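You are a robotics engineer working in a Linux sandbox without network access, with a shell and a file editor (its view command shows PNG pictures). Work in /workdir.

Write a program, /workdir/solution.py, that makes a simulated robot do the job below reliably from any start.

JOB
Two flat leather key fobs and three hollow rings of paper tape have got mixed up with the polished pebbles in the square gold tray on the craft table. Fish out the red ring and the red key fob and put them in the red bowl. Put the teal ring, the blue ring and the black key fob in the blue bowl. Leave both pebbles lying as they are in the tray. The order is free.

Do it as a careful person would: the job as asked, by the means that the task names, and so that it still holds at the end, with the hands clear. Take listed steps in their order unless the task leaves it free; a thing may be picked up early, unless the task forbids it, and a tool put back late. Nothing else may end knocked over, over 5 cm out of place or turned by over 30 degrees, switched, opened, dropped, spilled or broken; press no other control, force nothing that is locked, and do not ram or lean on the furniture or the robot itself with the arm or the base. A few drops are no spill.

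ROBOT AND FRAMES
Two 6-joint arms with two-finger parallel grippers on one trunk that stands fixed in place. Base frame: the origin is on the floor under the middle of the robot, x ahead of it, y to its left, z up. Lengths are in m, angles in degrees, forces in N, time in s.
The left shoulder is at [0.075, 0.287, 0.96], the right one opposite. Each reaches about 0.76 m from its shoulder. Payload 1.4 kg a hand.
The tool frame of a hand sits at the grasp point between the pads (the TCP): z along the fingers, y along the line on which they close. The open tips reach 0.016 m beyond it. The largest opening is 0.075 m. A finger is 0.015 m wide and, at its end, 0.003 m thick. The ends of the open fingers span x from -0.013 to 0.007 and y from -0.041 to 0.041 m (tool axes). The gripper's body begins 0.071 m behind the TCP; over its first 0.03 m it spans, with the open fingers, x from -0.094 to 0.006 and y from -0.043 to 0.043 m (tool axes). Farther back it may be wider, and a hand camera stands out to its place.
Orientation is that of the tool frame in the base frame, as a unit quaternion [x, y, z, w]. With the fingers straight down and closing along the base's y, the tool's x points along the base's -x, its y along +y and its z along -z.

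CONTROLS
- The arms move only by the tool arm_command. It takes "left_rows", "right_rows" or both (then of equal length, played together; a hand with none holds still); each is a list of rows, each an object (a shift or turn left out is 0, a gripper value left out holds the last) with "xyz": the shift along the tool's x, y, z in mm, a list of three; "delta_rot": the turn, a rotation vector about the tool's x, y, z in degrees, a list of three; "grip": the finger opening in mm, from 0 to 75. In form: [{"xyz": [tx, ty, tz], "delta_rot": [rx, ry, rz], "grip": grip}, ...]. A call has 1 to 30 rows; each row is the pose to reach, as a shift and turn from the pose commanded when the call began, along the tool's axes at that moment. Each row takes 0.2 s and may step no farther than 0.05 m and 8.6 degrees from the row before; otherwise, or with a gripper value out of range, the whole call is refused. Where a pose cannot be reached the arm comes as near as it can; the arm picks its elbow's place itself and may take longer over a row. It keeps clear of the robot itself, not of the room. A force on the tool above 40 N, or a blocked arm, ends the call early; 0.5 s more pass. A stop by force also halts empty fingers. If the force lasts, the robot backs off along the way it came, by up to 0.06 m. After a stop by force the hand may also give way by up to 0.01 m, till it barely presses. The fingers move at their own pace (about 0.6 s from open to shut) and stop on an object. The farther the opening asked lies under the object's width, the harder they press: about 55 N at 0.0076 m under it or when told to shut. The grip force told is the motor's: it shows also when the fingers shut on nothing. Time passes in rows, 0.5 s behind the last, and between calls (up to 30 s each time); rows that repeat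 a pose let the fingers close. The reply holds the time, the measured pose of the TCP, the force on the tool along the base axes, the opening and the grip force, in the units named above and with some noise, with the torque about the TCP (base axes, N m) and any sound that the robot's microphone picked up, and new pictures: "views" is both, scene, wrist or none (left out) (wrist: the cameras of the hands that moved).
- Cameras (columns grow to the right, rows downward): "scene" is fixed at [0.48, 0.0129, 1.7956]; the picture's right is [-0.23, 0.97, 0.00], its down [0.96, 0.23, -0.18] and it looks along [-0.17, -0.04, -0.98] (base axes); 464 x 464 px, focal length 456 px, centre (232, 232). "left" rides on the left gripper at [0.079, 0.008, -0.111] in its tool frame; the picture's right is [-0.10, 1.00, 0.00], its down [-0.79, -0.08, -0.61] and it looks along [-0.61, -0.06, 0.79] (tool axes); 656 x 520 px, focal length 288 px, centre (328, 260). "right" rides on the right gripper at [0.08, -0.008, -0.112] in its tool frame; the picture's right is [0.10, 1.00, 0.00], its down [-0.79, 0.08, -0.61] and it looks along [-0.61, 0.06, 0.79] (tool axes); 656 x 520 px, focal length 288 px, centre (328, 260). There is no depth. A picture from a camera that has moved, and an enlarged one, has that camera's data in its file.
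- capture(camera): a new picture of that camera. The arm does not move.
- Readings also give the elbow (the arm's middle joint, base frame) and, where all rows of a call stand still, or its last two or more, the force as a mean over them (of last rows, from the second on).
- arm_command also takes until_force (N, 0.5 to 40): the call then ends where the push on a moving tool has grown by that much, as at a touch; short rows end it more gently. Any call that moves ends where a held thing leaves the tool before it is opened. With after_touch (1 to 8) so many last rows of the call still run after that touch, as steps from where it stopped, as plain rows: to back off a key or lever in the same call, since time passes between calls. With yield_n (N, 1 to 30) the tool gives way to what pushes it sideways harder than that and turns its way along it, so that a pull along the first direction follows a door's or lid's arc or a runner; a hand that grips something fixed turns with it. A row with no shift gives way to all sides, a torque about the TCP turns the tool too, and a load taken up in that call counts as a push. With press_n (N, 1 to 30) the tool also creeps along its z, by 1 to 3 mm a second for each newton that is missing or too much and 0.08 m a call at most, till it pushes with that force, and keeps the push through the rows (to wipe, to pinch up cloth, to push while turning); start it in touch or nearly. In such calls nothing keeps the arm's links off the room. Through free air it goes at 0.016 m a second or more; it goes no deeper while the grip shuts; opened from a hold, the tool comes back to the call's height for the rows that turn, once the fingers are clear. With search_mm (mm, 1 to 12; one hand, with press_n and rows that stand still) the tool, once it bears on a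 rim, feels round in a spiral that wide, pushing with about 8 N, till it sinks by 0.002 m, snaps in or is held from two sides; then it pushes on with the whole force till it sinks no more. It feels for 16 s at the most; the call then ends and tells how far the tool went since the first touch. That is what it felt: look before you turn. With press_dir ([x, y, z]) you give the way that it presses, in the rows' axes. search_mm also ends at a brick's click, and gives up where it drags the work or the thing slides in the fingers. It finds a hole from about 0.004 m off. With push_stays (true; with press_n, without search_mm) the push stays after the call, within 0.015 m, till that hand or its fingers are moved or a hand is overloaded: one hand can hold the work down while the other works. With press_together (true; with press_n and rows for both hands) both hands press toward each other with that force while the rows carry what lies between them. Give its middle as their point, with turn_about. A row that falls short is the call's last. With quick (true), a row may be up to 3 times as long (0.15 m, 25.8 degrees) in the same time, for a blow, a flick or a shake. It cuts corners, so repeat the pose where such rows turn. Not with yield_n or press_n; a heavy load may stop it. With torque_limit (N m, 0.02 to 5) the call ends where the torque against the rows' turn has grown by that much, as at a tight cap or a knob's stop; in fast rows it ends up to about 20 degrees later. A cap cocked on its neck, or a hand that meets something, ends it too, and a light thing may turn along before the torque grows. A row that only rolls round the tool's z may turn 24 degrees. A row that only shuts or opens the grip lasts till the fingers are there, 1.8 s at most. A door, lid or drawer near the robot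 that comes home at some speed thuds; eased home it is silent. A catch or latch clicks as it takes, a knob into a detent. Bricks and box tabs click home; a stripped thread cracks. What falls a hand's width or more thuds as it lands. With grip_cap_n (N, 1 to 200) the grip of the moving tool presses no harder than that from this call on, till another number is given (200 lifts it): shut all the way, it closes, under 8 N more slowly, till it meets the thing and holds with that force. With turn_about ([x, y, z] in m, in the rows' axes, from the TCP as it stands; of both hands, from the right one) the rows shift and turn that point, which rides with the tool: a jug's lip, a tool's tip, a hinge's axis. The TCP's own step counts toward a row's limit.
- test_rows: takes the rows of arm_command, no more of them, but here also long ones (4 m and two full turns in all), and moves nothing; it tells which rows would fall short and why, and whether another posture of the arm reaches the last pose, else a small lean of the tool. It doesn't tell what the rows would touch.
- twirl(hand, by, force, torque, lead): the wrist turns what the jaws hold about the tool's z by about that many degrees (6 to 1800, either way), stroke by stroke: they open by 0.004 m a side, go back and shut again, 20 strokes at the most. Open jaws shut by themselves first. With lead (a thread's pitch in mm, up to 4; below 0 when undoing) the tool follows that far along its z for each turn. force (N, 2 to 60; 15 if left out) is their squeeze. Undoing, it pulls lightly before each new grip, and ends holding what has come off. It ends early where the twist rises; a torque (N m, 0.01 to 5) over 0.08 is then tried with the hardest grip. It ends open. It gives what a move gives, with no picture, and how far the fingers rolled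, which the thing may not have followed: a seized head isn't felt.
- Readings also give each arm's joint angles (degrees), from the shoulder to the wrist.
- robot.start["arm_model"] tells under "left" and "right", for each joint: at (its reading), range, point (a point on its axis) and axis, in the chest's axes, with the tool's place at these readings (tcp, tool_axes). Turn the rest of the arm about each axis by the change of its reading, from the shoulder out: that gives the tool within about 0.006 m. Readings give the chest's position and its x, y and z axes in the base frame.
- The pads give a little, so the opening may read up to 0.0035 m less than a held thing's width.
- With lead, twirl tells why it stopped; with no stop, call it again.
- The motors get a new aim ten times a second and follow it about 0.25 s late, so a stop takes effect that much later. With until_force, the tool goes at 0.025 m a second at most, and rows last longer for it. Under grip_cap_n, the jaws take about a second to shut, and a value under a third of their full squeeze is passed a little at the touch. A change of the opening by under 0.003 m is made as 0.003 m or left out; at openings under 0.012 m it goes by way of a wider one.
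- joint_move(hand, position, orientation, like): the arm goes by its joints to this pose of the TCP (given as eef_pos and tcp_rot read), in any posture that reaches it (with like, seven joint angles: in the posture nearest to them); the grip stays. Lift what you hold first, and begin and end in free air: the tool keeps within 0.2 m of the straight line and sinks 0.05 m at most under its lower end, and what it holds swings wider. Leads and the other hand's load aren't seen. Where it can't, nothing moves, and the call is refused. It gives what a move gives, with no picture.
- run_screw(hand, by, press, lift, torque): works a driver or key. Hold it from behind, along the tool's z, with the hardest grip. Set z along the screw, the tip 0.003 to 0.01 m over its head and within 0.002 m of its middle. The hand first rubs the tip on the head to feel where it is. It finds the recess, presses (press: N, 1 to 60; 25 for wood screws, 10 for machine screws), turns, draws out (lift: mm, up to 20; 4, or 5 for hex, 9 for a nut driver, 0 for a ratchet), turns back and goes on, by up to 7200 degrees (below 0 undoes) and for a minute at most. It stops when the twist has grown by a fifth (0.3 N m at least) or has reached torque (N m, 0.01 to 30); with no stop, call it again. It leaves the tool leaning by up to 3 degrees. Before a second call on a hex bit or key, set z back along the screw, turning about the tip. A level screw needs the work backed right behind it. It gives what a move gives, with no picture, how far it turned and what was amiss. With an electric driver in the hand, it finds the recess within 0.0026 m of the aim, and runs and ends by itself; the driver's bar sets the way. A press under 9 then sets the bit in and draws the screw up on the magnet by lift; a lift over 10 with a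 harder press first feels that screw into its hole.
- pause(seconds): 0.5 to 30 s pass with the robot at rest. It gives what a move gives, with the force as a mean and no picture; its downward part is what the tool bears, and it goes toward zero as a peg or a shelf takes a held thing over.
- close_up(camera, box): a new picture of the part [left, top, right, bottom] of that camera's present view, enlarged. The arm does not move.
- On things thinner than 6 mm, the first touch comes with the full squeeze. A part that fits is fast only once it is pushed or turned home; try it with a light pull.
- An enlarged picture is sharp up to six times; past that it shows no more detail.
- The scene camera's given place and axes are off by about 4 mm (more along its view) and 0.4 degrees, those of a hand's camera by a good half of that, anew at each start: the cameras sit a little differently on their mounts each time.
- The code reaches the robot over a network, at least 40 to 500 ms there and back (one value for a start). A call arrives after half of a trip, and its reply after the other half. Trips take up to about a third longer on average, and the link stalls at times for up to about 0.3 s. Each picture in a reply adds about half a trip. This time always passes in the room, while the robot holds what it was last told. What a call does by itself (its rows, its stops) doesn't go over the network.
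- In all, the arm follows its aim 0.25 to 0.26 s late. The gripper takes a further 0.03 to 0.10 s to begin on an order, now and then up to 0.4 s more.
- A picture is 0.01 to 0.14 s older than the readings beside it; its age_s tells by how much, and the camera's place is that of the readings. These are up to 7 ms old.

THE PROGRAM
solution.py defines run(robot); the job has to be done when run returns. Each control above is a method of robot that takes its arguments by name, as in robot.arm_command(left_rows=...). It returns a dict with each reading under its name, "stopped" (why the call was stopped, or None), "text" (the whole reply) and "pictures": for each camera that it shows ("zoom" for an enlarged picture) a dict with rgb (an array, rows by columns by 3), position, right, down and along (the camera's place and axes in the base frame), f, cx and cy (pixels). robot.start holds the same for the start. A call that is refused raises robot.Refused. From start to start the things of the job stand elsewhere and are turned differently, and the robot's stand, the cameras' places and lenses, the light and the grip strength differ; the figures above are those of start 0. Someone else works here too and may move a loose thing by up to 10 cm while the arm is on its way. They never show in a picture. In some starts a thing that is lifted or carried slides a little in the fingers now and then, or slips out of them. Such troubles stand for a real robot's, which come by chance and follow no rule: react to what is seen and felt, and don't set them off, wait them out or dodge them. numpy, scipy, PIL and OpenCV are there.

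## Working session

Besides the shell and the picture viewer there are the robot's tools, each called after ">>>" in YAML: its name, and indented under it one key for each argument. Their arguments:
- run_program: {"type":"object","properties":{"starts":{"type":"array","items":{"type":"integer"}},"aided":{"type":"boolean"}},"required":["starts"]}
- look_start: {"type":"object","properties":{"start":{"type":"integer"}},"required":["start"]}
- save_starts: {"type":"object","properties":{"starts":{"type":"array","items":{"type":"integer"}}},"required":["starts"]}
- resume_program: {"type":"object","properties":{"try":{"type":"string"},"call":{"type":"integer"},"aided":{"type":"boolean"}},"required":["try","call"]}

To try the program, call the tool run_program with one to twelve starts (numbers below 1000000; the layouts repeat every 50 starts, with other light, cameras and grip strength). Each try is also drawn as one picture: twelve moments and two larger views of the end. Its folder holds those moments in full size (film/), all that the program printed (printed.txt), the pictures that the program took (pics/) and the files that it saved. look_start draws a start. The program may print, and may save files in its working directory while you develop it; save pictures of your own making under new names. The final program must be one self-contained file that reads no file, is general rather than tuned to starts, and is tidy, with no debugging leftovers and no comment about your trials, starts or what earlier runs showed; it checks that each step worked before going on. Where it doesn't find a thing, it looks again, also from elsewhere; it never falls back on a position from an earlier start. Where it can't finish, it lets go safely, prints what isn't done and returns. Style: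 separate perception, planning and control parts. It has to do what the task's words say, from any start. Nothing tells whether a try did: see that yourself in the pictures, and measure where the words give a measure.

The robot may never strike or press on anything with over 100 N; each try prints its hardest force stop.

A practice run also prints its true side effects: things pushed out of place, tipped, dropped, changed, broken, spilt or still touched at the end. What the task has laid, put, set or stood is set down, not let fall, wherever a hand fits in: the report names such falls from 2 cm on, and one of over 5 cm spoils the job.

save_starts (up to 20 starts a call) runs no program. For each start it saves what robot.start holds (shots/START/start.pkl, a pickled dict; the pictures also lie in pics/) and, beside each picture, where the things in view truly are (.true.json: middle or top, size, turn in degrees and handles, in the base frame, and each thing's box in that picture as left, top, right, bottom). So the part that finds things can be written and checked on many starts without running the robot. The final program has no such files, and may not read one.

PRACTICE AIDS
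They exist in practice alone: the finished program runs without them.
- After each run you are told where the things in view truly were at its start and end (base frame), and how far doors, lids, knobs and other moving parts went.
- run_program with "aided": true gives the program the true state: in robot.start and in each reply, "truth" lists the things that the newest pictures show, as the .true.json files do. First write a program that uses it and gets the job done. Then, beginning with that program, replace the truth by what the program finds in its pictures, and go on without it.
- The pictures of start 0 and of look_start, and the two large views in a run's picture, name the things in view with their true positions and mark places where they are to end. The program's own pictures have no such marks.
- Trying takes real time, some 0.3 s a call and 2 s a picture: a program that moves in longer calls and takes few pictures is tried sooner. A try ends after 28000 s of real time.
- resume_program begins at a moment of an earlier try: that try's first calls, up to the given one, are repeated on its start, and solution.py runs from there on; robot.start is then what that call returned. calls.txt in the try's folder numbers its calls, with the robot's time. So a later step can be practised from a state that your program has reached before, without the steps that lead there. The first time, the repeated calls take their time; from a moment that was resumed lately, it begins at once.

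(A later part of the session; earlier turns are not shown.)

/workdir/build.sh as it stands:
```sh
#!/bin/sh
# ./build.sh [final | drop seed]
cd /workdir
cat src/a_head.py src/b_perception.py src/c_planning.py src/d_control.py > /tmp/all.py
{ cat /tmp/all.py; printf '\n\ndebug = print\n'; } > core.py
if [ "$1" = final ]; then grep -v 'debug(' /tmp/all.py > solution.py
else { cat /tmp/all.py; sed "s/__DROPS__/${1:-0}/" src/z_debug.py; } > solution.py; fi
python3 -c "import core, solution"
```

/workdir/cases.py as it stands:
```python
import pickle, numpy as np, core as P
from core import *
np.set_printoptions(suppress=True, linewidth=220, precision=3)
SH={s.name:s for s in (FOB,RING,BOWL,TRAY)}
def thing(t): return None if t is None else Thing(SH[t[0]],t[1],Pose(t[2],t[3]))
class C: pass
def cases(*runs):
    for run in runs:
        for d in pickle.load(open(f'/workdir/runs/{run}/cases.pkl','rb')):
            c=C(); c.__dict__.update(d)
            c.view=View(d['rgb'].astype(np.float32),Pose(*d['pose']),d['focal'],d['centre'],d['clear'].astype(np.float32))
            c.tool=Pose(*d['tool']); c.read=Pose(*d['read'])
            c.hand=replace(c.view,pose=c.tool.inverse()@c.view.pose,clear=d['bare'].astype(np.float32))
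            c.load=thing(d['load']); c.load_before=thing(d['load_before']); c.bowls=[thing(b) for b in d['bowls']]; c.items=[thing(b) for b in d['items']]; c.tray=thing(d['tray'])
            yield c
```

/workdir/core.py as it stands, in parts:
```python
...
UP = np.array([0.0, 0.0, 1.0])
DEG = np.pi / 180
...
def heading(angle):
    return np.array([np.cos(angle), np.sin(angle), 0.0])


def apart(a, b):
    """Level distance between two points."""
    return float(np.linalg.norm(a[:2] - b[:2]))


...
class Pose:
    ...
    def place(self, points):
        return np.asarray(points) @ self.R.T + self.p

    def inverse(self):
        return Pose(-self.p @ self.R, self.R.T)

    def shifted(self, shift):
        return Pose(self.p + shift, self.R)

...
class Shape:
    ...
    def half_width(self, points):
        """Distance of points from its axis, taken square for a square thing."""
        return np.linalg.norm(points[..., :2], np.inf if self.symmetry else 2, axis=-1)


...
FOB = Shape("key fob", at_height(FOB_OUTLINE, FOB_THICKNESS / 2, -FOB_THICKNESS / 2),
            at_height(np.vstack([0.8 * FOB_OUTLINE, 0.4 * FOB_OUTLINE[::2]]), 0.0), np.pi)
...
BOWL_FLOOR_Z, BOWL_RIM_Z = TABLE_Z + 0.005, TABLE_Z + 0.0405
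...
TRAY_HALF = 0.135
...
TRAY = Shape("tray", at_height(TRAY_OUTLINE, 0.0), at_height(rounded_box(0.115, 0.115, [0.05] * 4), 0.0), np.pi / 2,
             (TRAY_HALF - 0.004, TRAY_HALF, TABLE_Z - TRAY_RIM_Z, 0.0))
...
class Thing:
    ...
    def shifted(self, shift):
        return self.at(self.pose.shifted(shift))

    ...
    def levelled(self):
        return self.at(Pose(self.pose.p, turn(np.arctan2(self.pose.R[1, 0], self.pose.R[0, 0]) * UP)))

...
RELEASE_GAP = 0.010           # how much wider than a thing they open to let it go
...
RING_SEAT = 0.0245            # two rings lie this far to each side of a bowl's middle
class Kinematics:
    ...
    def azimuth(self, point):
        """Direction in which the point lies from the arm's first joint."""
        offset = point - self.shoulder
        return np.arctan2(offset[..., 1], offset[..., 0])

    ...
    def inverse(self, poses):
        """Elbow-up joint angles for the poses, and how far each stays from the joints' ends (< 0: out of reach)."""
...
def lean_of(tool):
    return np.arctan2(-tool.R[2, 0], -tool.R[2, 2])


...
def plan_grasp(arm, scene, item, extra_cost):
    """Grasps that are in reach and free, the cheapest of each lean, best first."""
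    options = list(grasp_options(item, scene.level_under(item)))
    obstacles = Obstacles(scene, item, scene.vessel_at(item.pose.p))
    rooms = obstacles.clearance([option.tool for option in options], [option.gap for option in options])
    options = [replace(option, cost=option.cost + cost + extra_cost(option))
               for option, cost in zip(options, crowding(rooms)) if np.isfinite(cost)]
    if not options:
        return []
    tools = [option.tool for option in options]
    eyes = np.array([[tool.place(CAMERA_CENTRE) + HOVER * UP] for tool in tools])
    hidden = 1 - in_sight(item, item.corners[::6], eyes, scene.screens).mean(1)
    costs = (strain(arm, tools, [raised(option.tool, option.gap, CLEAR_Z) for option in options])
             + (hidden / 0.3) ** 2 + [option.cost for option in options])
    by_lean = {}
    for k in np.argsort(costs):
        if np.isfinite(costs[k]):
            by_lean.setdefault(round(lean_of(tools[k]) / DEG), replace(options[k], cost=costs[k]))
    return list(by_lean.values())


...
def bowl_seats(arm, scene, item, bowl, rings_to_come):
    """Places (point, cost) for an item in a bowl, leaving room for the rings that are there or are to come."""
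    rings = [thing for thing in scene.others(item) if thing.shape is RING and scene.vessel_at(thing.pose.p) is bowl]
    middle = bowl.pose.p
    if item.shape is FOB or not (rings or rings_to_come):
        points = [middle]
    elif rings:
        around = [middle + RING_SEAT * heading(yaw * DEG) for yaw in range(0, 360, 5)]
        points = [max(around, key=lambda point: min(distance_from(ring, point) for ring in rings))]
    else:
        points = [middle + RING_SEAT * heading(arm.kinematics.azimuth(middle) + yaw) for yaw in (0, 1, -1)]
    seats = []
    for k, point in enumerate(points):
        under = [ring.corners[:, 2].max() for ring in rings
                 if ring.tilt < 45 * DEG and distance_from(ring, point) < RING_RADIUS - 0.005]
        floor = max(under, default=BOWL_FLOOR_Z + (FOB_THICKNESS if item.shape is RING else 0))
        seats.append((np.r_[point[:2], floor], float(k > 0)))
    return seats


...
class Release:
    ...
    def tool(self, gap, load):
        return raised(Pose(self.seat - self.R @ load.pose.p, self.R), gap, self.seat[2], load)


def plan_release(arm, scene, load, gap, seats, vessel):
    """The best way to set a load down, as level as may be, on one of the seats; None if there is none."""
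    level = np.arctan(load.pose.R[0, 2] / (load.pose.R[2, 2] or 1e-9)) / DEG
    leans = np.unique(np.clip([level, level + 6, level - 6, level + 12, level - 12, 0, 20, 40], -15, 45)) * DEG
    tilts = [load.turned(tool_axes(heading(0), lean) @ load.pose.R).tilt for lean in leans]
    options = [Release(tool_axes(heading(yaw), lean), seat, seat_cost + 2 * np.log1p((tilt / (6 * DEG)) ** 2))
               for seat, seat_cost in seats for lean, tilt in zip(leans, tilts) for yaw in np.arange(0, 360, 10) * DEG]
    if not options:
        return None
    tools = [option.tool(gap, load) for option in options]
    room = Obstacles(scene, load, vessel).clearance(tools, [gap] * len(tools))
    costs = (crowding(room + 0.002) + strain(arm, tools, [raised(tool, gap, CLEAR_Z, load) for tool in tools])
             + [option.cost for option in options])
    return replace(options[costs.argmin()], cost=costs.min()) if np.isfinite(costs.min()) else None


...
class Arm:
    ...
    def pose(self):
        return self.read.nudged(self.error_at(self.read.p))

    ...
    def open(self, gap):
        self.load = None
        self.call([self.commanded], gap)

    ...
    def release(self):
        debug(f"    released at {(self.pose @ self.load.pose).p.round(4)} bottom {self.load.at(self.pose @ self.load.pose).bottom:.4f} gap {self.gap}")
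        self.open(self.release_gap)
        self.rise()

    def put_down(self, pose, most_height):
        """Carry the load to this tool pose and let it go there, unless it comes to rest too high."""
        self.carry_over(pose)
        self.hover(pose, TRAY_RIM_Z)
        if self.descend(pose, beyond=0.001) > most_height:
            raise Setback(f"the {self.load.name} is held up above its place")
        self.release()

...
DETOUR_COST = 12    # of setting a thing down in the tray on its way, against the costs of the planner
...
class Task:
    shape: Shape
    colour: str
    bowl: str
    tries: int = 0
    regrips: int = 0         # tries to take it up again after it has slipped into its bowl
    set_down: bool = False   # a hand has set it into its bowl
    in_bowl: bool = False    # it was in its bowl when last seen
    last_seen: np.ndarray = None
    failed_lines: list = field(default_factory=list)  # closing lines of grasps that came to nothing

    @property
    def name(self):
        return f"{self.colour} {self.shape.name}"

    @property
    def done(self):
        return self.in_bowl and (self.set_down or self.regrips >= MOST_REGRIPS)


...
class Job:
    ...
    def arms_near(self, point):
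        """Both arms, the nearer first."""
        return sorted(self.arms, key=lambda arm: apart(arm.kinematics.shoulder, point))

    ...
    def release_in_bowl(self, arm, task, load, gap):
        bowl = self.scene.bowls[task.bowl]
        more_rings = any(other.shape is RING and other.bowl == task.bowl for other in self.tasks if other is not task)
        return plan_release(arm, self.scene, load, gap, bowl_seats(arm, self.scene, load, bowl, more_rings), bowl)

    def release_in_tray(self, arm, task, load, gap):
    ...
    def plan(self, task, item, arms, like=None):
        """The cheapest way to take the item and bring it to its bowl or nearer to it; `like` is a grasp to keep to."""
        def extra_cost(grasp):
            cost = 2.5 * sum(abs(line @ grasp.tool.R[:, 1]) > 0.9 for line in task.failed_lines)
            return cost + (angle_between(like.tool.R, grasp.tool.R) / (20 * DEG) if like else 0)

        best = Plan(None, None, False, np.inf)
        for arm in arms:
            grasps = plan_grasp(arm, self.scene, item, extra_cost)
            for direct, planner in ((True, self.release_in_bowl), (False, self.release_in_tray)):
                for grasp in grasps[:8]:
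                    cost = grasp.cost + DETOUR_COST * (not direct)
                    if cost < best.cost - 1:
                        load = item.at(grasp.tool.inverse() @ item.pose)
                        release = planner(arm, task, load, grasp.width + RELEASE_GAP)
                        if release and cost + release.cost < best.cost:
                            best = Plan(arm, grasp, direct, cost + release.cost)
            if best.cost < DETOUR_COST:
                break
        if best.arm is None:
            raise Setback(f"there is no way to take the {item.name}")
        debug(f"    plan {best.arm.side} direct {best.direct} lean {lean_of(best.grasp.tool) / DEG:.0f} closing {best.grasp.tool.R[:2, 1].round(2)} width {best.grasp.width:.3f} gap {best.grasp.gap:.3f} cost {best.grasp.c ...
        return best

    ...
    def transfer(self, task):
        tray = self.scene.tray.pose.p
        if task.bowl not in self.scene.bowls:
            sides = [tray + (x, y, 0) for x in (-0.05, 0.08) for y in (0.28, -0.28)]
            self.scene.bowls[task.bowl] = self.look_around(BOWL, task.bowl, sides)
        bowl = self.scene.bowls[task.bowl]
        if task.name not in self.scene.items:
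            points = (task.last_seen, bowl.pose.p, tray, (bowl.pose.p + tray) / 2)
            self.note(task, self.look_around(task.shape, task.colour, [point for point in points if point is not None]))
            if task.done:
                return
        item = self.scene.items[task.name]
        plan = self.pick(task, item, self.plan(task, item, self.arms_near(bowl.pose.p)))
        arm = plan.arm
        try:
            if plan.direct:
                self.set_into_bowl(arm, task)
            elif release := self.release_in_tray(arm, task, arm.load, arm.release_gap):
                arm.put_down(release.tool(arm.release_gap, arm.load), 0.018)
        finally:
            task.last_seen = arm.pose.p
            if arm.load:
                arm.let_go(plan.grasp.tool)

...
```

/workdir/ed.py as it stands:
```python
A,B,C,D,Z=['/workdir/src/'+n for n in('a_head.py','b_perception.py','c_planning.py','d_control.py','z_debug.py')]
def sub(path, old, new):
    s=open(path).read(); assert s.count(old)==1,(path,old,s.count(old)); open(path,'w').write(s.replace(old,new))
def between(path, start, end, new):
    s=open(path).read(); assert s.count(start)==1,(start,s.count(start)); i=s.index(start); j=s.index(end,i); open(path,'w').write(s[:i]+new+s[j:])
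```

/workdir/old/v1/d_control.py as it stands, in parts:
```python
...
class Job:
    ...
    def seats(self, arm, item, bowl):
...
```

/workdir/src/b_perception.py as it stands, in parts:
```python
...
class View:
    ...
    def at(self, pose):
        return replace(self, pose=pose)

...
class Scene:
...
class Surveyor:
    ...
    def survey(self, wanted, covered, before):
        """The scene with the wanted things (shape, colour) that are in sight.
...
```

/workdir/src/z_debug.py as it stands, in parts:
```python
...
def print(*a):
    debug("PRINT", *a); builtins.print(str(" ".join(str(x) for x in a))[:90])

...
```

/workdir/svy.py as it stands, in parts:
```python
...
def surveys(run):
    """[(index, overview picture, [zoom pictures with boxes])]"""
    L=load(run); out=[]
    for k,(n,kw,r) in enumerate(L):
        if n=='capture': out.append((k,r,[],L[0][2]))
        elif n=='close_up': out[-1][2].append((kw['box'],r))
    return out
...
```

```bash
cd /workdir && python3 - <<'EOF'
import glob,json,re,os
import numpy as np
seen={}
for d in sorted(glob.glob('/workdir/shots/*')):
    f=glob.glob(d+'/**/*scene*.true.json',recursive=True)
    if not f: continue
    T=json.load(open(f[0]))['things']; n=int(os.path.basename(d))%50
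    b=[t['centre'][:2] for t in T if t['name']=='cat bowl']; tr=[t['centre'][:2] for t in T if t['name']=='gold tray']
    seen.setdefault((n,str(b),str(tr)),0)
for k in sorted(seen): print(*k)
EOF
cat > t40.py <<'EOF'
# the release costs of a logged survey: t40.py run k name
from cases import *; import svy, sys
P.debug=lambda *a:None
run,k,name=sys.argv[1],int(sys.argv[2]),sys.argv[3]
sv=[s for s in svy.surveys(run) if s[0]==k][0]; job=Job(svy.Cam(sv)); job.survey(job.tasks); sc=job.scene
task=[t for t in job.tasks if t.name==name][0]; item=sc.items[name]; bowl=sc.bowls[task.bowl]
for arm in job.arms:
    print(arm.side,arm.kinematics.shoulder,'bowl reach',apart(arm.kinematics.shoulder,bowl.pose.p))
    for g in plan_grasp(arm,sc,item,lambda g:0):
        load=item.at(g.tool.inverse()@item.pose); r=job.release_in_bowl(arm,task,load,g.width+RELEASE_GAP)
        print('  lean',round(lean_of(g.tool)/DEG),'w',round(g.width,3),'cost',round(g.cost,1),None if r is None else (round(r.cost,1),round(lean_of(r)/DEG),r.R[:2,1].round(2),(r.seat-bowl.pose.p)*1e3))
EOF
python3 t40.py 025_start107 167 "blue ring"
```

```text
0 [[0.359, -0.287], [0.494, 0.244]] [[0.425, 0.0]]
1 [[0.475, -0.336], [0.38, 0.295]] [[0.425, -0.05]]
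2 [[0.509, -0.362], [0.504, 0.242]] [[0.525, -0.05]]
3 [[0.43, -0.231], [0.436, 0.325]] [[0.475, 0.0]]
4 [[0.477, -0.311], [0.459, 0.263]] [[0.525, -0.05]]
5 [[0.498, -0.22], [0.435, 0.328]] [[0.425, 0.0]]
6 [[0.524, -0.27], [0.475, 0.183]] [[0.525, -0.05]]
7 [[0.463, -0.327], [0.594, 0.171]] [[0.525, -0.05]]
8 [[0.469, -0.309], [0.466, 0.301]] [[0.475, 0.0]]
9 [[0.433, -0.295], [0.464, 0.279]] [[0.425, 0.0]]
10 [[0.491, -0.227], [0.529, 0.297]] [[0.475, 0.0]]
11 [[0.464, -0.302], [0.439, 0.257]] [[0.525, -0.05]]
12 [[0.542, -0.211], [0.398, 0.281]] [[0.475, 0.05]]
13 [[0.45, -0.302], [0.502, 0.336]] [[0.475, 0.0]]
14 [[0.452, -0.281], [0.493, 0.178]] [[0.525, -0.05]]
15 [[0.391, -0.246], [0.426, 0.344]] [[0.475, 0.05]]
16 [[0.553, -0.229], [0.466, 0.307]] [[0.525, 0.0]]
17 [[0.498, -0.242], [0.441, 0.23]] [[0.475, 0.0]]
18 [[0.457, -0.305], [0.54, 0.197]] [[0.525, -0.05]]
19 [[0.451, -0.274], [0.58, 0.373]] [[0.525, 0.05]]
left [0.06  0.3   0.919] bowl reach 0.5561751423917489
  lean 21 w 0.044 cost 0.6 (np.float64(12.9), 27, array([-0.5 ,  0.87]), array([-17.324, -17.324, -32.   ]))
  lean 24 w 0.044 cost 0.9 (np.float64(13.3), 30, array([-0.64,  0.77]), array([-17.324, -17.324, -32.   ]))
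  lean 27 w 0.044 cost 1.2 (np.float64(13.3), 27, array([-0.64,  0.77]), array([-17.324, -17.324, -32.   ]))
  lean 30 w 0.044 cost 1.5 (np.float64(10.9), 24, array([-0.5 ,  0.87]), array([-17.324, -17.324, -32.   ]))
  lean 33 w 0.044 cost 5.3 (np.float64(10.5), 27, array([-0.5 ,  0.87]), array([-17.324, -17.324, -32.   ]))
  lean -6 w 0.044 cost 6.3 (np.float64(10.7), 40, array([-0.64,  0.77]), array([-17.324, -17.324, -32.   ]))
  lean 18 w 0.011 cost 6.4 (np.float64(0.9), 20, array([-0.17,  0.98]), array([-17.324, -17.324, -32.   ]))
  lean -3 w 0.011 cost 9.4 (np.float64(12.7), 40, array([0.98, 0.17]), array([-17.324, -17.324, -32.   ]))
  lean 36 w 0.011 cost 13.2 (np.float64(0.2), 36, array([-0.17,  0.98]), array([-17.324, -17.324, -32.   ]))
right [ 0.06  -0.3    0.919] bowl reach 0.7122279503620179
  lean 15 w 0.044 cost 0.0 None
  lean 12 w 0.044 cost 0.3 None
  lean 18 w 0.044 cost 0.3 None
  lean 9 w 0.044 cost 0.6 None
  lean 21 w 0.044 cost 0.6 None
  lean 24 w 0.044 cost 0.9 None
  lean 6 w 0.044 cost 0.9 None
  lean 27 w 0.044 cost 1.2 None
  lean 30 w 0.044 cost 1.5 None
  lean 3 w 0.044 cost 1.6 None
  lean 0 w 0.044 cost 2.0 None
  lean -3 w 0.044 cost 2.5 None
  lean -6 w 0.044 cost 2.8 None
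  lean 33 w 0.044 cost 5.3 None
  lean 36 w 0.011 cost 13.2 None
```

```bash
cd /workdir && grep -h -A45 "width 0.011" runs/*/debug.txt | grep -e "plan " -e "gap " -e PRINT -e "in hand" -e released | cut -c1-150 | head -60; grep -l "width 0.011" runs/*/debug.txt
cat > t41.py <<'EOF'
# planner coverage over bowl places: t41.py run
from cases import *; import svy, sys, time
P.debug=lambda *a:None
run=sys.argv[1]
sv=svy.surveys(run)[0]; job=Job(svy.Cam(sv)); job.survey(job.tasks); base=job.scene; print('tray',base.tray.pose.p)
left=job.arms[0]
for reach,az in [(r,a) for r in map(float,sys.argv[2].split(',')) for a in map(float,sys.argv[3].split(','))]:
    p=left.kinematics.shoulder+reach*heading(az*DEG)
    sc=Scene(base.tray,dict(base.bowls),{n:i for n,i in base.items.items() if not n.startswith('red')},pebbles=base.pebbles); job.scene=sc
    sc.bowls['blue']=base.bowls['blue'].at(Pose(np.r_[p[:2],BOWL_RIM_Z],np.eye(3)))
    if TRAY.half_width(sc.tray.pose.inverse().place(p))<TRAY_HALF+0.06: continue
    out=[];t=time.process_time()
    for task in job.tasks[2:]:
        task=replace(task); job.tasks=[task if k.name==task.name else k for k in job.tasks]
        for n in range(4):
            item=sc.items[task.name]; task.tries+=1
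            try: pl=job.plan(task,item,job.arms_near(p))
            except Setback: out.append(f'{task.name}: NONE'); break
            load=item.at(pl.grasp.tool.inverse()@item.pose); gap=pl.grasp.width+RELEASE_GAP
            r=(job.release_in_bowl if pl.direct else job.release_in_tray)(pl.arm,task,load,gap)
            end=load.at(r.tool(gap,load)@load.pose); tilt=end.tilt/DEG; end=end.levelled(); end=end.shifted((r.seat[2]-end.bottom)*UP); sc.items[task.name]=end
            out.append(f"{task.name[:5]}:{pl.arm.side[0]}{'' if pl.direct else ' DETOUR'} w{pl.grasp.width*1e3:.0f} l{lean_of(pl.grasp.tool)/DEG:.0f}>{lean_of(r)/DEG:.0f} c{pl.grasp.cost:.1f}+{r.cost:.1f}{' STACK' if r.seat[2]>0.82 else ''}")
            if pl.direct: break
            if hasattr(task,'detours'): task.detours+=1
        task.tries=0
        if hasattr(task,'detours'): task.detours=0
    print(reach,az,' | '.join(out),f'cpu {time.process_time()-t:.0f}',flush=True)
EOF
python3 t41.py 025_start107 0.26,0.3,0.4,0.5,0.54,0.57,0.6,0.63,0.66 -12,10
```

```text
    plan left direct True lean 15 closing [0.34 0.94] width 0.011 gap 0.029 cost 5.0 of 5.1
    plan left direct True lean 15 closing [0.34 0.94] width 0.011 gap 0.029 cost 5.0 of 5.1
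    gap 0.0092 force 16.7 at [-0.9 -1.4  3. ]
    in hand 0.86 [-0.3 -0.7 -0.4 -0.2  1.5  0. ] gap 0.0092
    in hand 0.94 [ 0.2  0.1 -0.7 -0.7 -0.6  0.3] gap 0.0092
    released at [0.5577 0.3013 0.8175] bottom 0.8070 gap 0.0092
    plan left direct True lean 15 closing [0.17 0.98] width 0.011 gap 0.029 cost 5.9 of 5.9
    plan left direct True lean 12 closing [0.17 0.98] width 0.011 gap 0.029 cost 6.2 of 8.0
    gap 0.0094 force 10.9 at [-0.3  0.2  0.1]
    in hand 0.71 [ -0.3  -0.1  -3.2   0.4 -12.2   0. ] gap 0.0094
    in hand 0.81 [ 1.   0.9 -2.6  2.   7.8 -0.2] gap 0.0094
    released at [0.4    0.3347 0.8209] bottom 0.8104 gap 0.0094
    plan left direct True lean 21 closing [-0.17  0.98] width 0.011 gap 0.029 cost 6.0 of 6.2
    plan left direct True lean 21 closing [-0.17  0.98] width 0.011 gap 0.029 cost 6.1 of 6.2
    gap 0.0093 force 24.3 at [2.4 0.1 2.3]
    in hand 0.63 [ 1.2 -0.8 -2.  -0.2  7.   0.1] gap 0.0091
    in hand 0.96 [ 2.4  0.5 -0.5  0.5 -7.  -0.2] gap 0.0091
    released at [0.512  0.2007 0.8172] bottom 0.8091 gap 0.0091
    plan left direct True lean 15 closing [-0.17  0.98] width 0.011 gap 0.029 cost 8.6 of 8.6
    plan left direct True lean 15 closing [-0.17  0.98] width 0.011 gap 0.029 cost 7.5 of 8.0
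    gap 0.0093 force 12.0 at [-0.2  0.6  0.4]
    in hand 0.87 [-0.9  0.3 -0.4 -0.6 -0.1  0.1] gap 0.0093
    in hand 0.70 [ -0.4  -0.1   0.4  -0.2 -10.2  -0. ] gap 0.0093
    released at [0.4645 0.1808 0.8183] bottom 0.8065 gap 0.0093
    plan left direct True lean 15 closing [-0.5   0.87] width 0.011 gap 0.029 cost 8.3 of 9.6
    gap 0.0083 force 20.5 at [ 1.7 -0.1  0.4]
    in hand 0.88 [ 1.6  0.5 -3.6  1.9 -3.5 -0.1]
    in hand 0.93 [ 0.5  0.  -0.6  1.8  0.7 -0.2]
    released at [0.4115 0.318  0.8194] bottom 0.8103 gap 0.0083
    plan right direct True lean 18 closing [-0.17  0.98] width 0.011 gap 0.029 cost 5.3 of 5.4
    plan right direct True lean 18 closing [-0.17  0.98] width 0.011 gap 0.029 cost 5.3 of 5.4
    gap 0.0085 force 23.7 at [-0.3 -0.4  1.9]
    in hand 0.93 [-0.  -0.6 -1.1 -0.2 -0.5  0.1]
    in hand 0.87 [-0.  -0.1 -0.2  0.1 -0.4  0.1]
    released at [ 0.5043 -0.3777  0.8175] bottom 0.8084 gap 0.0085
    plan left direct True lean 15 closing [-0.5   0.87] width 0.011 gap 0.029 cost 9.3 of 9.4
    plan left direct True lean 6 closing [-0.5   0.87] width 0.011 gap 0.029 cost 8.0 of 9.6
    gap 0.0095 force 19.5 at [ 1.4 -0.2  1.6]
    in hand 0.86 [ 0.7  0.8 -2.   1.4 -1.   0. ]
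    in hand 0.91 [ 0.8  0.5 -1.7  1.1 -0.2  0. ]
    released at [0.4628 0.2288 0.8196] bottom 0.8101 gap 0.0095
    plan right direct True lean 15 closing [-0.17  0.98] width 0.011 gap 0.029 cost 5.6 of 5.7
    gap 0.0095 force 5.1 at [1.7 0.4 2.6]
    in hand 0.54 or 0.85 [ 2.9  0.2 -0.7 -0.4  0.4  0.1]
    in hand 0.93 [-0.2  0.1  0.2 -0.5 -0.2  0.1]
    released at [ 0.4285 -0.2373  0.8171] bottom 0.8087 gap 0.0095
    plan right direct True lean 9 closing [-0.17  0.98] width 0.011 gap 0.029 cost 6.0 of 6.1
    plan right direct True lean 12 closing [-0.17  0.98] width 0.011 gap 0.029 cost 6.3 of 6.4
    gap 0.0101 force 27.2 at [1.1 0.  3. ]
    in hand 0.85 [ 0.3 -0.5 -0.9  0.   0.4 -0. ]
    in hand 0.84 or 0.84 [ 0.4 -0.3 -1.  -0.2 -0.5  0.1]
    released at [ 0.4374 -0.2813  0.8201] bottom 0.8098 gap 0.0101
runs/008_start10/debug.txt
runs/010_start15/debug.txt
runs/010_start18/debug.txt
runs/017_start114/debug.txt
runs/019_start53/debug.txt
runs/019_start61/debug.txt
runs/019_start67/debug.txt
runs/021_start53/debug.txt
runs/023_start70/debug.txt
tray [ 0.531 -0.056  0.845]
0.26 -12.0 black:l w60 l21>20 c5.0+0.3 | teal :l w44 l33>33 c2.0+1.9 | blue :l w44 l21>15 c0.6+3.1 cpu 9
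0.26 10.0 black:l w60 l21>20 c5.0+0.3 | teal :l w44 l33>33 c2.0+2.3 | blue :l w44 l21>15 c0.6+3.2 cpu 9
0.3 -12.0 black:l w60 l21>20 c5.0+0.3 | teal :l w44 l33>33 c2.0+1.9 | blue :l w44 l21>15 c0.6+3.1 cpu 8
0.3 10.0 black:l w60 l21>20 c5.0+0.3 | teal :l w44 l33>33 c2.0+2.3 | blue :l w44 l21>15 c0.6+3.2 cpu 9
0.4 -12.0 black:l w60 l21>20 c5.0+0.3 | teal :l w44 l33>33 c2.0+1.9 | blue :l w44 l21>15 c0.6+3.1 cpu 9
0.4 10.0 black:l w60 l21>20 c5.0+0.3 | teal :l w44 l33>33 c2.0+2.3 | blue :l w44 l21>15 c0.6+3.1 cpu 8
0.5 -12.0 black:l w60 l21>20 c5.0+0.3 | teal :l w44 l33>33 c2.0+1.9 | blue :l w44 l21>15 c0.6+3.1 cpu 9
0.5 10.0 black:l w60 l21>20 c5.0+0.3 | teal :l w44 l33>33 c2.0+2.3 | blue :l w44 l21>15 c0.6+3.1 cpu 9
0.54 -12.0 black:l w60 l21>21 c5.0+0.4 | teal :l w44 l33>33 c2.0+1.8 | blue :l w44 l24>24 c0.9+6.8 cpu 9
0.54 10.0 black:l w60 l21>21 c5.0+0.4 | teal :l w44 l33>33 c2.0+2.3 | blue :l w44 l24>24 c0.9+7.7 cpu 9
0.57 -12.0 black:l w40 l27>27 c5.2+0.0 | teal :l w44 l33>33 c2.0+0.1 | blue :l w44 l21>21 c0.6+6.2 cpu 9
0.57 10.0 black:l w40 l27>27 c5.2+0.0 | teal :l w44 l33>33 c2.0+0.0 | blue :l w44 l21>21 c0.6+4.2 cpu 9
0.6 -12.0 black:l w40 l27>33 c5.2+1.6 | teal :l w44 l36>36 c2.4+2.8 | blue :l w44 l21>27 c0.6+10.6 cpu 10
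0.6 10.0 black:l w40 l27>33 c5.2+1.6 | teal :l w44 l36>36 c2.4+2.8 | blue :l w44 l21>27 c0.6+8.2 cpu 9
0.63 -12.0 black:r DETOUR w40 l33>33 c3.2+0.2 | black:l w40 l6>40 c0.7+8.4 | teal :r DETOUR w44 l33>33 c1.8+0.6 | teal :l DETOUR w44 l12>12 c0.6+0.3 | teal :l DETOUR w44 l12>12 c0.5+0.3 | teal :l DETOUR w44 l9>9 c0.7+0.3 | blue :l DETOUR w44 l21>21 c0.6+0.3 | blue :r DETOUR w44 l6>6 c2.1+0.1 | blue :l DETOUR w44 l15>15 c2.9+0.1 | blue :l DETOUR w44 l15>15 c2.9+0.1 cpu 124
0.63 10.0 black:r DETOUR w40 l33>33 c3.2+0.2 | black:l w40 l6>40 c0.7+8.4 | teal :r DETOUR w44 l33>33 c1.8+0.6 | teal :l DETOUR w44 l12>12 c0.6+0.3 | teal :l DETOUR w44 l12>12 c0.5+0.3 | teal :l DETOUR w44 l9>9 c0.7+0.3 | blue :l DETOUR w44 l21>21 c0.6+0.3 | blue :r DETOUR w44 l6>6 c2.1+0.1 | blue :l DETOUR w44 l15>15 c2.9+0.1 | blue :l DETOUR w44 l15>15 c2.9+0.1 cpu 122
0.66 -12.0 black:r DETOUR w40 l33>33 c3.2+0.2 | black:l DETOUR w40 l6>6 c0.7+0.6 | black:l DETOUR w40 l6>6 c0.7+0.6 | black:l DETOUR w40 l6>6 c0.7+0.6 | teal :r DETOUR w44 l33>33 c1.8+0.0 | teal :r DETOUR w44 l33>33 c1.9+0.0 | teal :r DETOUR w44 l33>33 c1.9+0.0 | teal :r DETOUR w44 l33>33 c1.9+0.0 | blue :l DETOUR w44 l21>21 c0.6+0.1 | blue :r DETOUR w44 l12>12 c0.5+0.0 | blue :l DETOUR w44 l18>18 c1.2+0.1 | blue :l DETOUR w44 l18>18 c1.2+0.1 cpu 137
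0.66 10.0 black:r DETOUR w40 l33>33 c3.2+0.2 | black:l DETOUR w40 l6>6 c0.7+0.6 | black:l DETOUR w40 l6>6 c0.7+0.6 | black:l DETOUR w40 l6>6 c0.7+0.6 | teal :r DETOUR w44 l33>33 c1.8+0.0 | teal :r DETOUR w44 l33>33 c1.9+0.0 | teal :r DETOUR w44 l33>33 c1.9+0.0 | teal :r DETOUR w44 l33>33 c1.9+0.0 | blue :l DETOUR w44 l21>21 c0.6+0.1 | blue :r DETOUR w44 l12>12 c0.5+0.0 | blue :l DETOUR w44 l18>18 c1.2+0.1 | blue :l DETOUR w44 l18>18 c1.2+0.1 cpu 139
```

```bash
cd /workdir && cp -r src src_025 && cat > t42.py <<'EOF'
from cases import *; import svy, sys, cProfile, pstats
P.debug=lambda *a:None
sv=[s for s in svy.surveys('025_start107') if s[0]==167][0]; job=Job(svy.Cam(sv)); job.survey(job.tasks); sc=job.scene
task=job.tasks[-1]; item=sc.items[task.name]
cProfile.run('job.plan(task,item,job.arms)','/tmp/prof'); pstats.Stats('/tmp/prof').sort_stats('cumtime').print_stats(22)
EOF
python3 t42.py | cut -c1-150 | tail -32; grep -h "bowl [01]\.[0-9][0-9] \[.*tilt" runs/0{17,18,22,25}*/debug.txt | awk -F'[][]' '{split($2,a," "); d=sqrt(a[1]^2+a[2]^2); if (d>25) print $0, d}'
```

```text
Sat Jan  2 04:08:25 2027    /tmp/prof

         1377770 function calls (1377768 primitive calls) in 3.693 seconds

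   Ordered by: cumulative time
   List reduced from 246 to 22 due to restriction <22>

   ncalls  tottime  percall  cumtime  percall filename:lineno(function)
        1    0.000    0.000    3.708    3.708 {built-in method builtins.exec}
        1    0.000    0.000    3.708    3.708 <string>:1(<module>)
        1    0.001    0.001    3.708    3.708 /workdir/core.py:1531(plan)
        1    0.022    0.022    2.484    2.484 /workdir/core.py:1069(plan_grasp)
        8    0.012    0.002    1.587    0.198 /workdir/core.py:980(clearance)
        8    0.590    0.074    1.445    0.181 /workdir/core.py:968(distance)
        7    0.001    0.000    1.222    0.175 /workdir/core.py:1522(release_in_bowl)
        7    0.009    0.001    1.208    0.173 /workdir/core.py:1134(plan_release)
        8    0.008    0.001    1.195    0.149 /workdir/core.py:994(strain)
    10512    0.880    0.000    0.880    0.000 {method 'reduce' of 'numpy.ufunc' objects}
        8    0.105    0.013    0.826    0.103 /workdir/core.py:902(inverse)
      123    0.000    0.000    0.798    0.006 {method 'max' of 'numpy.ndarray' objects}
      168    0.262    0.002    0.412    0.002 /workdir/core.py:889(forward)
    10616    0.015    0.000    0.361    0.000 /workdir/core.py:1228(as_read)
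     3889    0.025    0.000    0.357    0.000 /workdir/core.py:1055(grasp_options)
     9268    0.018    0.000    0.279    0.000 /workdir/core.py:951(raised)
     4016    0.022    0.000    0.258    0.000 /workdir/core.py:936(tool_axes)
     9268    0.028    0.000    0.247    0.000 /workdir/core.py:945(lowest)
    10616    0.039    0.000    0.233    0.000 /workdir/core.py:1225(error_at)
      160    0.136    0.001    0.204    0.001 /workdir/core.py:29(turn_between)


    bowl 0.89 [-37.6  53.3   4.3] tilt 2 65.2277
    bowl 1.00 [ 17.7 -85.2  -1.4] tilt 0 87.0191
    bowl 0.96 [22.9 50.2 -0.2] tilt 1 55.1765
```

```bash
cd /workdir && cat > /tmp/e.py <<'EOF'
from ed import *
sub(C, '"""Grasps that are in reach and free, the cheapest of each lean, best first."""',
       '"""Grasps that are in reach and free, the cheapest of each lean and width, best first."""')
sub(C, '''    by_lean = {}
    for k in np.argsort(costs):
        if np.isfinite(costs[k]):
            by_lean.setdefault(round(lean_of(tools[k]) / DEG), replace(options[k], cost=costs[k]))
    return list(by_lean.values())
''', '''    by_kind = {}
    for k in np.argsort(costs)[:np.isfinite(costs).sum()]:
        kind = round(lean_of(tools[k]) / DEG), round(options[k].width / 0.015)
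        by_kind.setdefault(kind, replace(options[k], cost=costs[k]))
    return list(by_kind.values())
''')
sub(C, '''    middle = bowl.pose.p
    if item.shape is FOB or not (rings or rings_to_come):
        points = [middle]
''', '''    middle, outward = bowl.pose.p, arm.kinematics.azimuth(bowl.pose.p)
    if item.shape is FOB or not (rings or rings_to_come):
        points = [middle, middle - 0.012 * heading(outward)]
''')
sub(C, "        points = [middle + RING_SEAT * heading(arm.kinematics.azimuth(middle) + yaw) for yaw in (0, 1, -1)]\n",
       "        points = [middle + RING_SEAT * heading(outward + yaw) for yaw in (0, 1, -1, 2, -2)]\n")
sub(C, "        seats.append((np.r_[point[:2], floor], float(k > 0)))\n",
       "        seats.append((np.r_[point[:2], floor], ((k + 1) // 2) ** 2 * 1.5))\n")
sub(C, "leans = np.unique(np.clip([level, level + 6, level - 6, level + 12, level - 12, 0, 20, 40], -15, 45)) * DEG",
       "leans = np.unique(np.clip([level, level + 6, level - 6, level + 12, level - 12, 0, 20, 40, 52], -15, 52)) * DEG")
sub(D, '''    regrips: int = 0         # tries to take it up again after it has slipped into its bowl
''', '''    detours: int = 0         # times that it was set down in the tray for want of a good way to its bowl
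    regrips: int = 0         # tries to take it up again after it has slipped into its bowl
''')
sub(D, '''        return plan_release(arm, self.scene, load, gap, bowl_seats(arm, self.scene, load, bowl, more_rings), bowl)
''', '''        seats = bowl_seats(arm, self.scene, load, bowl, more_rings)
        if task.detours:  # the hand may not fit down to the floor of a far bowl; then it goes as low as it can
            seats += [(point + height * UP, cost + height / 0.001) for point, cost in seats for height in (0.015, 0.03)]
        return plan_release(arm, self.scene, load, gap, seats, bowl)
''')
sub(D, '''                for grasp in grasps[:8]:
                    cost = grasp.cost + DETOUR_COST * (not direct)
''', '''                for grasp in grasps:
                    cost = grasp.cost + (0 if direct else DETOUR_COST * (1 + task.detours))
''')
sub(D, '''                arm.put_down(release.tool(arm.release_gap, arm.load), 0.018)
''', '''                arm.put_down(release.tool(arm.release_gap, arm.load), 0.018)
                task.detours += 1
''')
EOF
PYTHONPATH=. python3 /tmp/e.py && ./build.sh 0 && sed -i "s/{' STACK' if r.seat\[2\]>0.82 else ''}/ z{(r.seat[2]-.8)*1e3:.0f} at{((r.seat-p)@heading(az*DEG))*1e3:.0f}/; s/for n in range(4)/for n in range(6)/" t41.py && (python3 t41.py 025_start107 0.3,0.5,0.54,0.556,0.57,0.6,0.615 -12 > /tmp/a.txt & timeout 560 python3 t41.py 025_start107 0.63,0.65 -12 > /tmp/b.txt; wait; cat /tmp/a.txt /tmp/b.txt)
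```

```text
tray [ 0.531 -0.056  0.845]
0.3 -12.0 black:l w60 l21>20 c5.0+0.3 z5 at0 | teal :l w44 l33>33 c2.0+2.4 z8 at13 | blue :l w44 l21>15 c0.6+3.1 z8 at-13 cpu 12
0.5 -12.0 black:l w60 l21>20 c5.0+0.3 z5 at0 | teal :l w44 l33>33 c2.0+2.4 z8 at13 | blue :l w44 l21>15 c0.6+3.1 z8 at-13 cpu 11
0.54 -12.0 black:l w60 l21>21 c5.0+0.4 z5 at0 | teal :l w44 l33>33 c2.0+2.3 z8 at13 | blue :l w44 l24>24 c0.9+6.8 z8 at-13 cpu 13
0.556 -12.0 black:l w60 l24>24 c5.0+0.8 z5 at0 | teal :l w44 l36>36 c2.4+2.3 z8 at13 | blue :l w44 l30>24 c1.5+11.1 z8 at-13 cpu 25
0.57 -12.0 black:l w40 l27>27 c5.2+0.0 z5 at0 | teal :l w44 l33>33 c2.0+0.1 z8 at24 | blue :l w44 l21>21 c0.6+6.2 z8 at-24 cpu 13
0.6 -12.0 black:l w40 l27>33 c5.2+1.6 z5 at0 | teal :l w44 l36>36 c2.4+2.8 z8 at24 | blue :l w11 l30>30 c6.5+1.1 z8 at-24 cpu 16
0.615 -12.0 black:l w40 l30>36 c5.7+3.6 z5 at0 | teal :l w11 l33>39 c7.0+3.8 z8 at13 | blue :l DETOUR w44 l21>21 c0.6+0.3 z4 at-184 | blue :l w11 l-3>40 c7.7+8.0 z8 at-13 cpu 82
tray [ 0.531 -0.056  0.845]
0.63 -12.0 black:l w40 l30>36 c5.7+7.2 z5 at-12 | teal :l w11 l33>39 c7.0+7.8 z8 at-10 | blue :l DETOUR w44 l21>21 c0.6+0.3 z4 at-199 | blue :l w11 l30>42 c7.0+10.8 z8 at10 cpu 98
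0.65 -12.0 black:r DETOUR w40 l33>33 c3.2+0.2 z4 at-204 | black:l w40 l6>40 c0.7+12.3 z5 at-12 | teal :r DETOUR w44 l33>33 c1.8+0.6 z4 at-208 | teal :l w11 l15>40 c5.0+13.7 z8 at-10 | blue :l DETOUR w44 l21>21 c0.6+0.3 z4 at-219 | blue :l DETOUR w44 l12>12 c0.5+0.3 z4 at-219 | blue :l w11 l33>45 c7.6+19.9 z23 at9 cpu 365
```

```bash
cd /workdir && cat > /tmp/e.py <<'EOF'
from ed import *
sub(C, '"""Grasps that are in reach and free, the cheapest of each lean and width, best first."""',
       '"""Grasps that are in reach and free, best first: the cheapest of each way to have the item in the hand."""')
sub(C, '''        kind = round(lean_of(tools[k]) / DEG), round(options[k].width / 0.015)
''', '''        aside = tools[k].inverse().place(item.pose.p)[1]
        kind = round(lean_of(tools[k]) / DEG), round(options[k].width / 0.015), round(aside / 0.015)
''')
EOF
PYTHONPATH=. python3 /tmp/e.py && ./build.sh 0 && (timeout 500 python3 t41.py 025_start107 0.53,0.54,0.556,0.57,0.585,0.6 -12 > /tmp/a.txt & timeout 500 python3 t41.py 025_start107 0.4,0.556,0.615,0.63 10 > /tmp/b.txt; wait; cat /tmp/a.txt /tmp/b.txt)
```

```text
tray [ 0.531 -0.056  0.845]
0.53 -12.0 black:l w60 l21>20 c5.0+0.3 z5 at0 | teal :l w44 l33>33 c2.0+2.3 z8 at13 | blue :l w44 l21>20 c0.6+4.3 z8 at-13 cpu 11
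0.54 -12.0 black:l w60 l21>21 c5.0+0.4 z5 at0 | teal :l w44 l33>33 c2.0+2.3 z8 at13 | blue :l w11 l21>20 c5.6+0.1 z8 at-13 cpu 13
0.556 -12.0 black:l w60 l24>24 c5.0+0.8 z5 at0 | teal :l w44 l36>36 c2.4+2.3 z8 at13 | blue :l w11 l21>21 c5.6+0.2 z8 at-13 cpu 13
0.57 -12.0 black:l w40 l27>27 c5.2+0.0 z5 at0 | teal :l w44 l33>33 c2.0+0.1 z8 at24 | blue :l w44 l21>21 c0.6+6.2 z8 at-24 cpu 14
0.585 -12.0 black:l w40 l27>33 c5.2+1.4 z5 at0 | teal :l w44 l36>36 c2.4+0.4 z8 at24 | blue :l w11 l27>27 c6.2+0.5 z8 at-24 cpu 15
0.6 -12.0 black:l w40 l27>33 c5.2+1.6 z5 at0 | teal :l w44 l36>36 c2.4+2.8 z8 at24 | blue :l w11 l30>30 c6.5+0.6 z8 at-24 cpu 17
tray [ 0.531 -0.056  0.845]
0.4 10.0 black:l w60 l21>20 c5.0+0.3 z5 at0 | teal :l w44 l33>33 c2.0+2.8 z8 at13 | blue :l w44 l21>15 c0.6+3.1 z8 at-12 cpu 11
0.556 10.0 black:l w60 l24>24 c5.0+0.8 z5 at0 | teal :l w44 l33>33 c2.0+3.1 z8 at13 | blue :l w11 l21>21 c5.6+0.3 z8 at-12 cpu 12
0.615 10.0 black:l w40 l30>36 c5.7+3.6 z5 at0 | teal :l w11 l33>39 c7.0+3.8 z8 at13 | blue :l w11 l30>36 c6.5+1.4 z8 at-12 cpu 28
0.63 10.0 black:l w40 l30>36 c5.7+6.8 z5 at-12 | teal :l w11 l33>39 c7.0+7.8 z8 at-10 | blue :l DETOUR w44 l21>21 c0.6+0.3 z4 at-304 | blue :l w11 l30>42 c7.0+10.7 z8 at10 cpu 127
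```

>>> run_program:
  starts: [107,157,119,118]

```text
start 107: the program ran to its end; ended at 275 s after 182 calls; force stops 0; side effects: none; picture: runs/026_start107/film.png
truly, at the start (base frame, m): paper tape roll middle [0.575, -0.1, 0.812], turned 90.0 degrees; cat bowl middle [0.463, -0.327, 0.82], turned 79.0 degrees; paper tape roll middle [0.575, 0.005, 0.812], turned 90.0 degrees; cat bowl middle [0.594, 0.171, 0.82], turned -106.0 degrees; paper tape roll middle [0.46, -0.05, 0.812], turned 90.0 degrees; leather key fob middle [0.505, 0.015, 0.806], turned -180.0 degrees; leather key fob middle [0.505, -0.115, 0.806], turned -180.0 degrees; gold tray middle [0.525, -0.05, 0.822], turned 90.0 degrees; polished pebble middle [0.54, -0.048, 0.813], turned 180.0 degrees; polished pebble middle [0.615, -0.047, 0.813], turned 90.0 degrees
truly, at the end (base frame, m): paper tape roll middle [0.466, -0.329, 0.816], turned 58.0 degrees; cat bowl middle [0.463, -0.327, 0.82], turned 79.0 degrees; paper tape roll middle [0.639, 0.233, 0.816], turned 73.0 degrees; cat bowl middle [0.624, 0.255, 0.82], turned -103.0 degrees; paper tape roll middle [0.608, 0.275, 0.816], turned 124.0 degrees; leather key fob middle [0.623, 0.255, 0.807], turned -179.0 degrees; leather key fob middle [0.462, -0.327, 0.807], turned 80.0 degrees
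truly, parts that move: glue gun dock power switch turns from 0 (shut) to 24 (open) degrees: -0 at the start, -0 to -0 on the way, -0 at the end; badge press ram slides from 0 (shut) to 40 (open) mm: -0 at the start, -0 to -0 on the way, -0 at the end
Done: all five things were set down and seen in their bowls.

start 157: the program ran to its end; ended at 335 s after 212 calls; force stops 0; side effects: none; picture: runs/026_start157/film.png
truly, at the start (base frame, m): paper tape roll middle [0.575, -0.1, 0.812], turned 90.0 degrees; cat bowl middle [0.463, -0.327, 0.82], turned 79.0 degrees; paper tape roll middle [0.575, 0.005, 0.812], turned 90.0 degrees; cat bowl middle [0.594, 0.171, 0.82], turned -105.0 degrees; paper tape roll middle [0.46, -0.05, 0.812], turned 90.0 degrees; leather key fob middle [0.505, 0.015, 0.806], turned -180.0 degrees; leather key fob middle [0.505, -0.115, 0.806], turned -180.0 degrees; gold tray middle [0.525, -0.05, 0.822], turned 90.0 degrees; polished pebble middle [0.54, -0.048, 0.813], turned -180.0 degrees; polished pebble middle [0.615, -0.047, 0.813], turned 90.0 degrees
truly, at the end (base frame, m): paper tape roll middle [0.464, -0.324, 0.816], turned 60.0 degrees; cat bowl middle [0.464, -0.324, 0.82], turned 79.0 degrees; paper tape roll middle [0.619, 0.166, 0.816], turned 90.0 degrees; cat bowl middle [0.593, 0.172, 0.82], turned -106.0 degrees; paper tape roll middle [0.569, 0.179, 0.816], turned 120.0 degrees; leather key fob middle [0.59, 0.173, 0.807], turned -100.0 degrees; leather key fob middle [0.465, -0.325, 0.807], turned 81.0 degrees
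truly, parts that move: glue gun dock power switch turns from 0 (shut) to 24 (open) degrees: -0 at the start, -0 to -0 on the way, -0 at the end
Setback: the black key fob is not where it was
Setback: the black key fob is not where it was
Done: all five things were set down and seen in their bowls.

start 119: the program ran to its end; ended at 283 s after 188 calls; force stops 0; side effects: none; picture: runs/026_start119/film.png
truly, at the start (base frame, m): paper tape roll middle [0.575, 0.0, 0.812], turned 90.0 degrees; cat bowl middle [0.451, -0.274, 0.82], turned -173.0 degrees; paper tape roll middle [0.575, 0.105, 0.812], turned 90.0 degrees; cat bowl middle [0.58, 0.373, 0.82], turned 29.0 degrees; paper tape roll middle [0.46, 0.05, 0.812], turned 90.0 degrees; leather key fob middle [0.505, 0.115, 0.806], turned -180.0 degrees; leather key fob middle [0.505, -0.015, 0.806], turned -180.0 degrees; leather key fob middle [0.73, -0.23, 0.802], turned 90.0 degrees; gold tray middle [0.525, 0.05, 0.822], turned 90.0 degrees; felt flower middle [0.71, -0.14, 0.804], turned 90.0 degrees; leftover yarn ball middle [0.71, -0.48, 0.825], turned 90.0 degrees; polished pebble middle [0.54, 0.052, 0.813], turned 180.0 degrees; polished pebble middle [0.615, 0.053, 0.813], turned 90.0 degrees; wooden star plaque middle [0.736, -0.06, 0.804], turned 90.0 degrees
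truly, at the end (base frame, m): paper tape roll middle [0.454, -0.274, 0.816], turned 77.0 degrees; cat bowl middle [0.451, -0.274, 0.82], turned -173.0 degrees; paper tape roll middle [0.605, 0.377, 0.816], turned 110.0 degrees; cat bowl middle [0.58, 0.373, 0.82], turned 29.0 degrees; paper tape roll middle [0.558, 0.369, 0.816], turned 130.0 degrees; leather key fob middle [0.581, 0.375, 0.807], turned -80.0 degrees; leather key fob middle [0.45, -0.274, 0.807], turned 99.0 degrees
Done: all five things were set down and seen in their bowls.

start 118: the program ran to its end; ended at 303 s after 189 calls; force stops 0; side effects: none; picture: runs/026_start118/film.png
truly, at the start (base frame, m): paper tape roll middle [0.575, -0.1, 0.812], turned 90.0 degrees; cat bowl middle [0.457, -0.305, 0.82], turned -56.0 degrees; paper tape roll middle [0.575, 0.005, 0.812], turned 90.0 degrees; cat bowl middle [0.54, 0.197, 0.82], turned -111.0 degrees; paper tape roll middle [0.46, -0.05, 0.812], turned 90.0 degrees; leather key fob middle [0.505, 0.015, 0.806], turned -180.0 degrees; leather key fob middle [0.505, -0.115, 0.806], turned -180.0 degrees; gold tray middle [0.525, -0.05, 0.822], turned 90.0 degrees; polished pebble middle [0.54, -0.048, 0.813], turned 180.0 degrees; polished pebble middle [0.615, -0.047, 0.813], turned 90.0 degrees
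truly, at the end (base frame, m): paper tape roll middle [0.458, -0.306, 0.816], turned 71.0 degrees; cat bowl middle [0.457, -0.305, 0.82], turned -56.0 degrees; paper tape roll middle [0.559, 0.216, 0.816], turned 140.0 degrees; cat bowl middle [0.54, 0.197, 0.82], turned -111.0 degrees; paper tape roll middle [0.523, 0.177, 0.816], turned -178.0 degrees; leather key fob middle [0.539, 0.197, 0.807], turned 171.0 degrees; leather key fob middle [0.456, -0.305, 0.807], turned 90.0 degrees
truly, parts that move: glue gun dock power switch turns from 0 (shut) to 24 (open) degrees: -0 at the start, -0 to -0 on the way, -0 at the end
Setback: the blue ring is not where it was
Done: all five things were set down and seen in their bowls.
```

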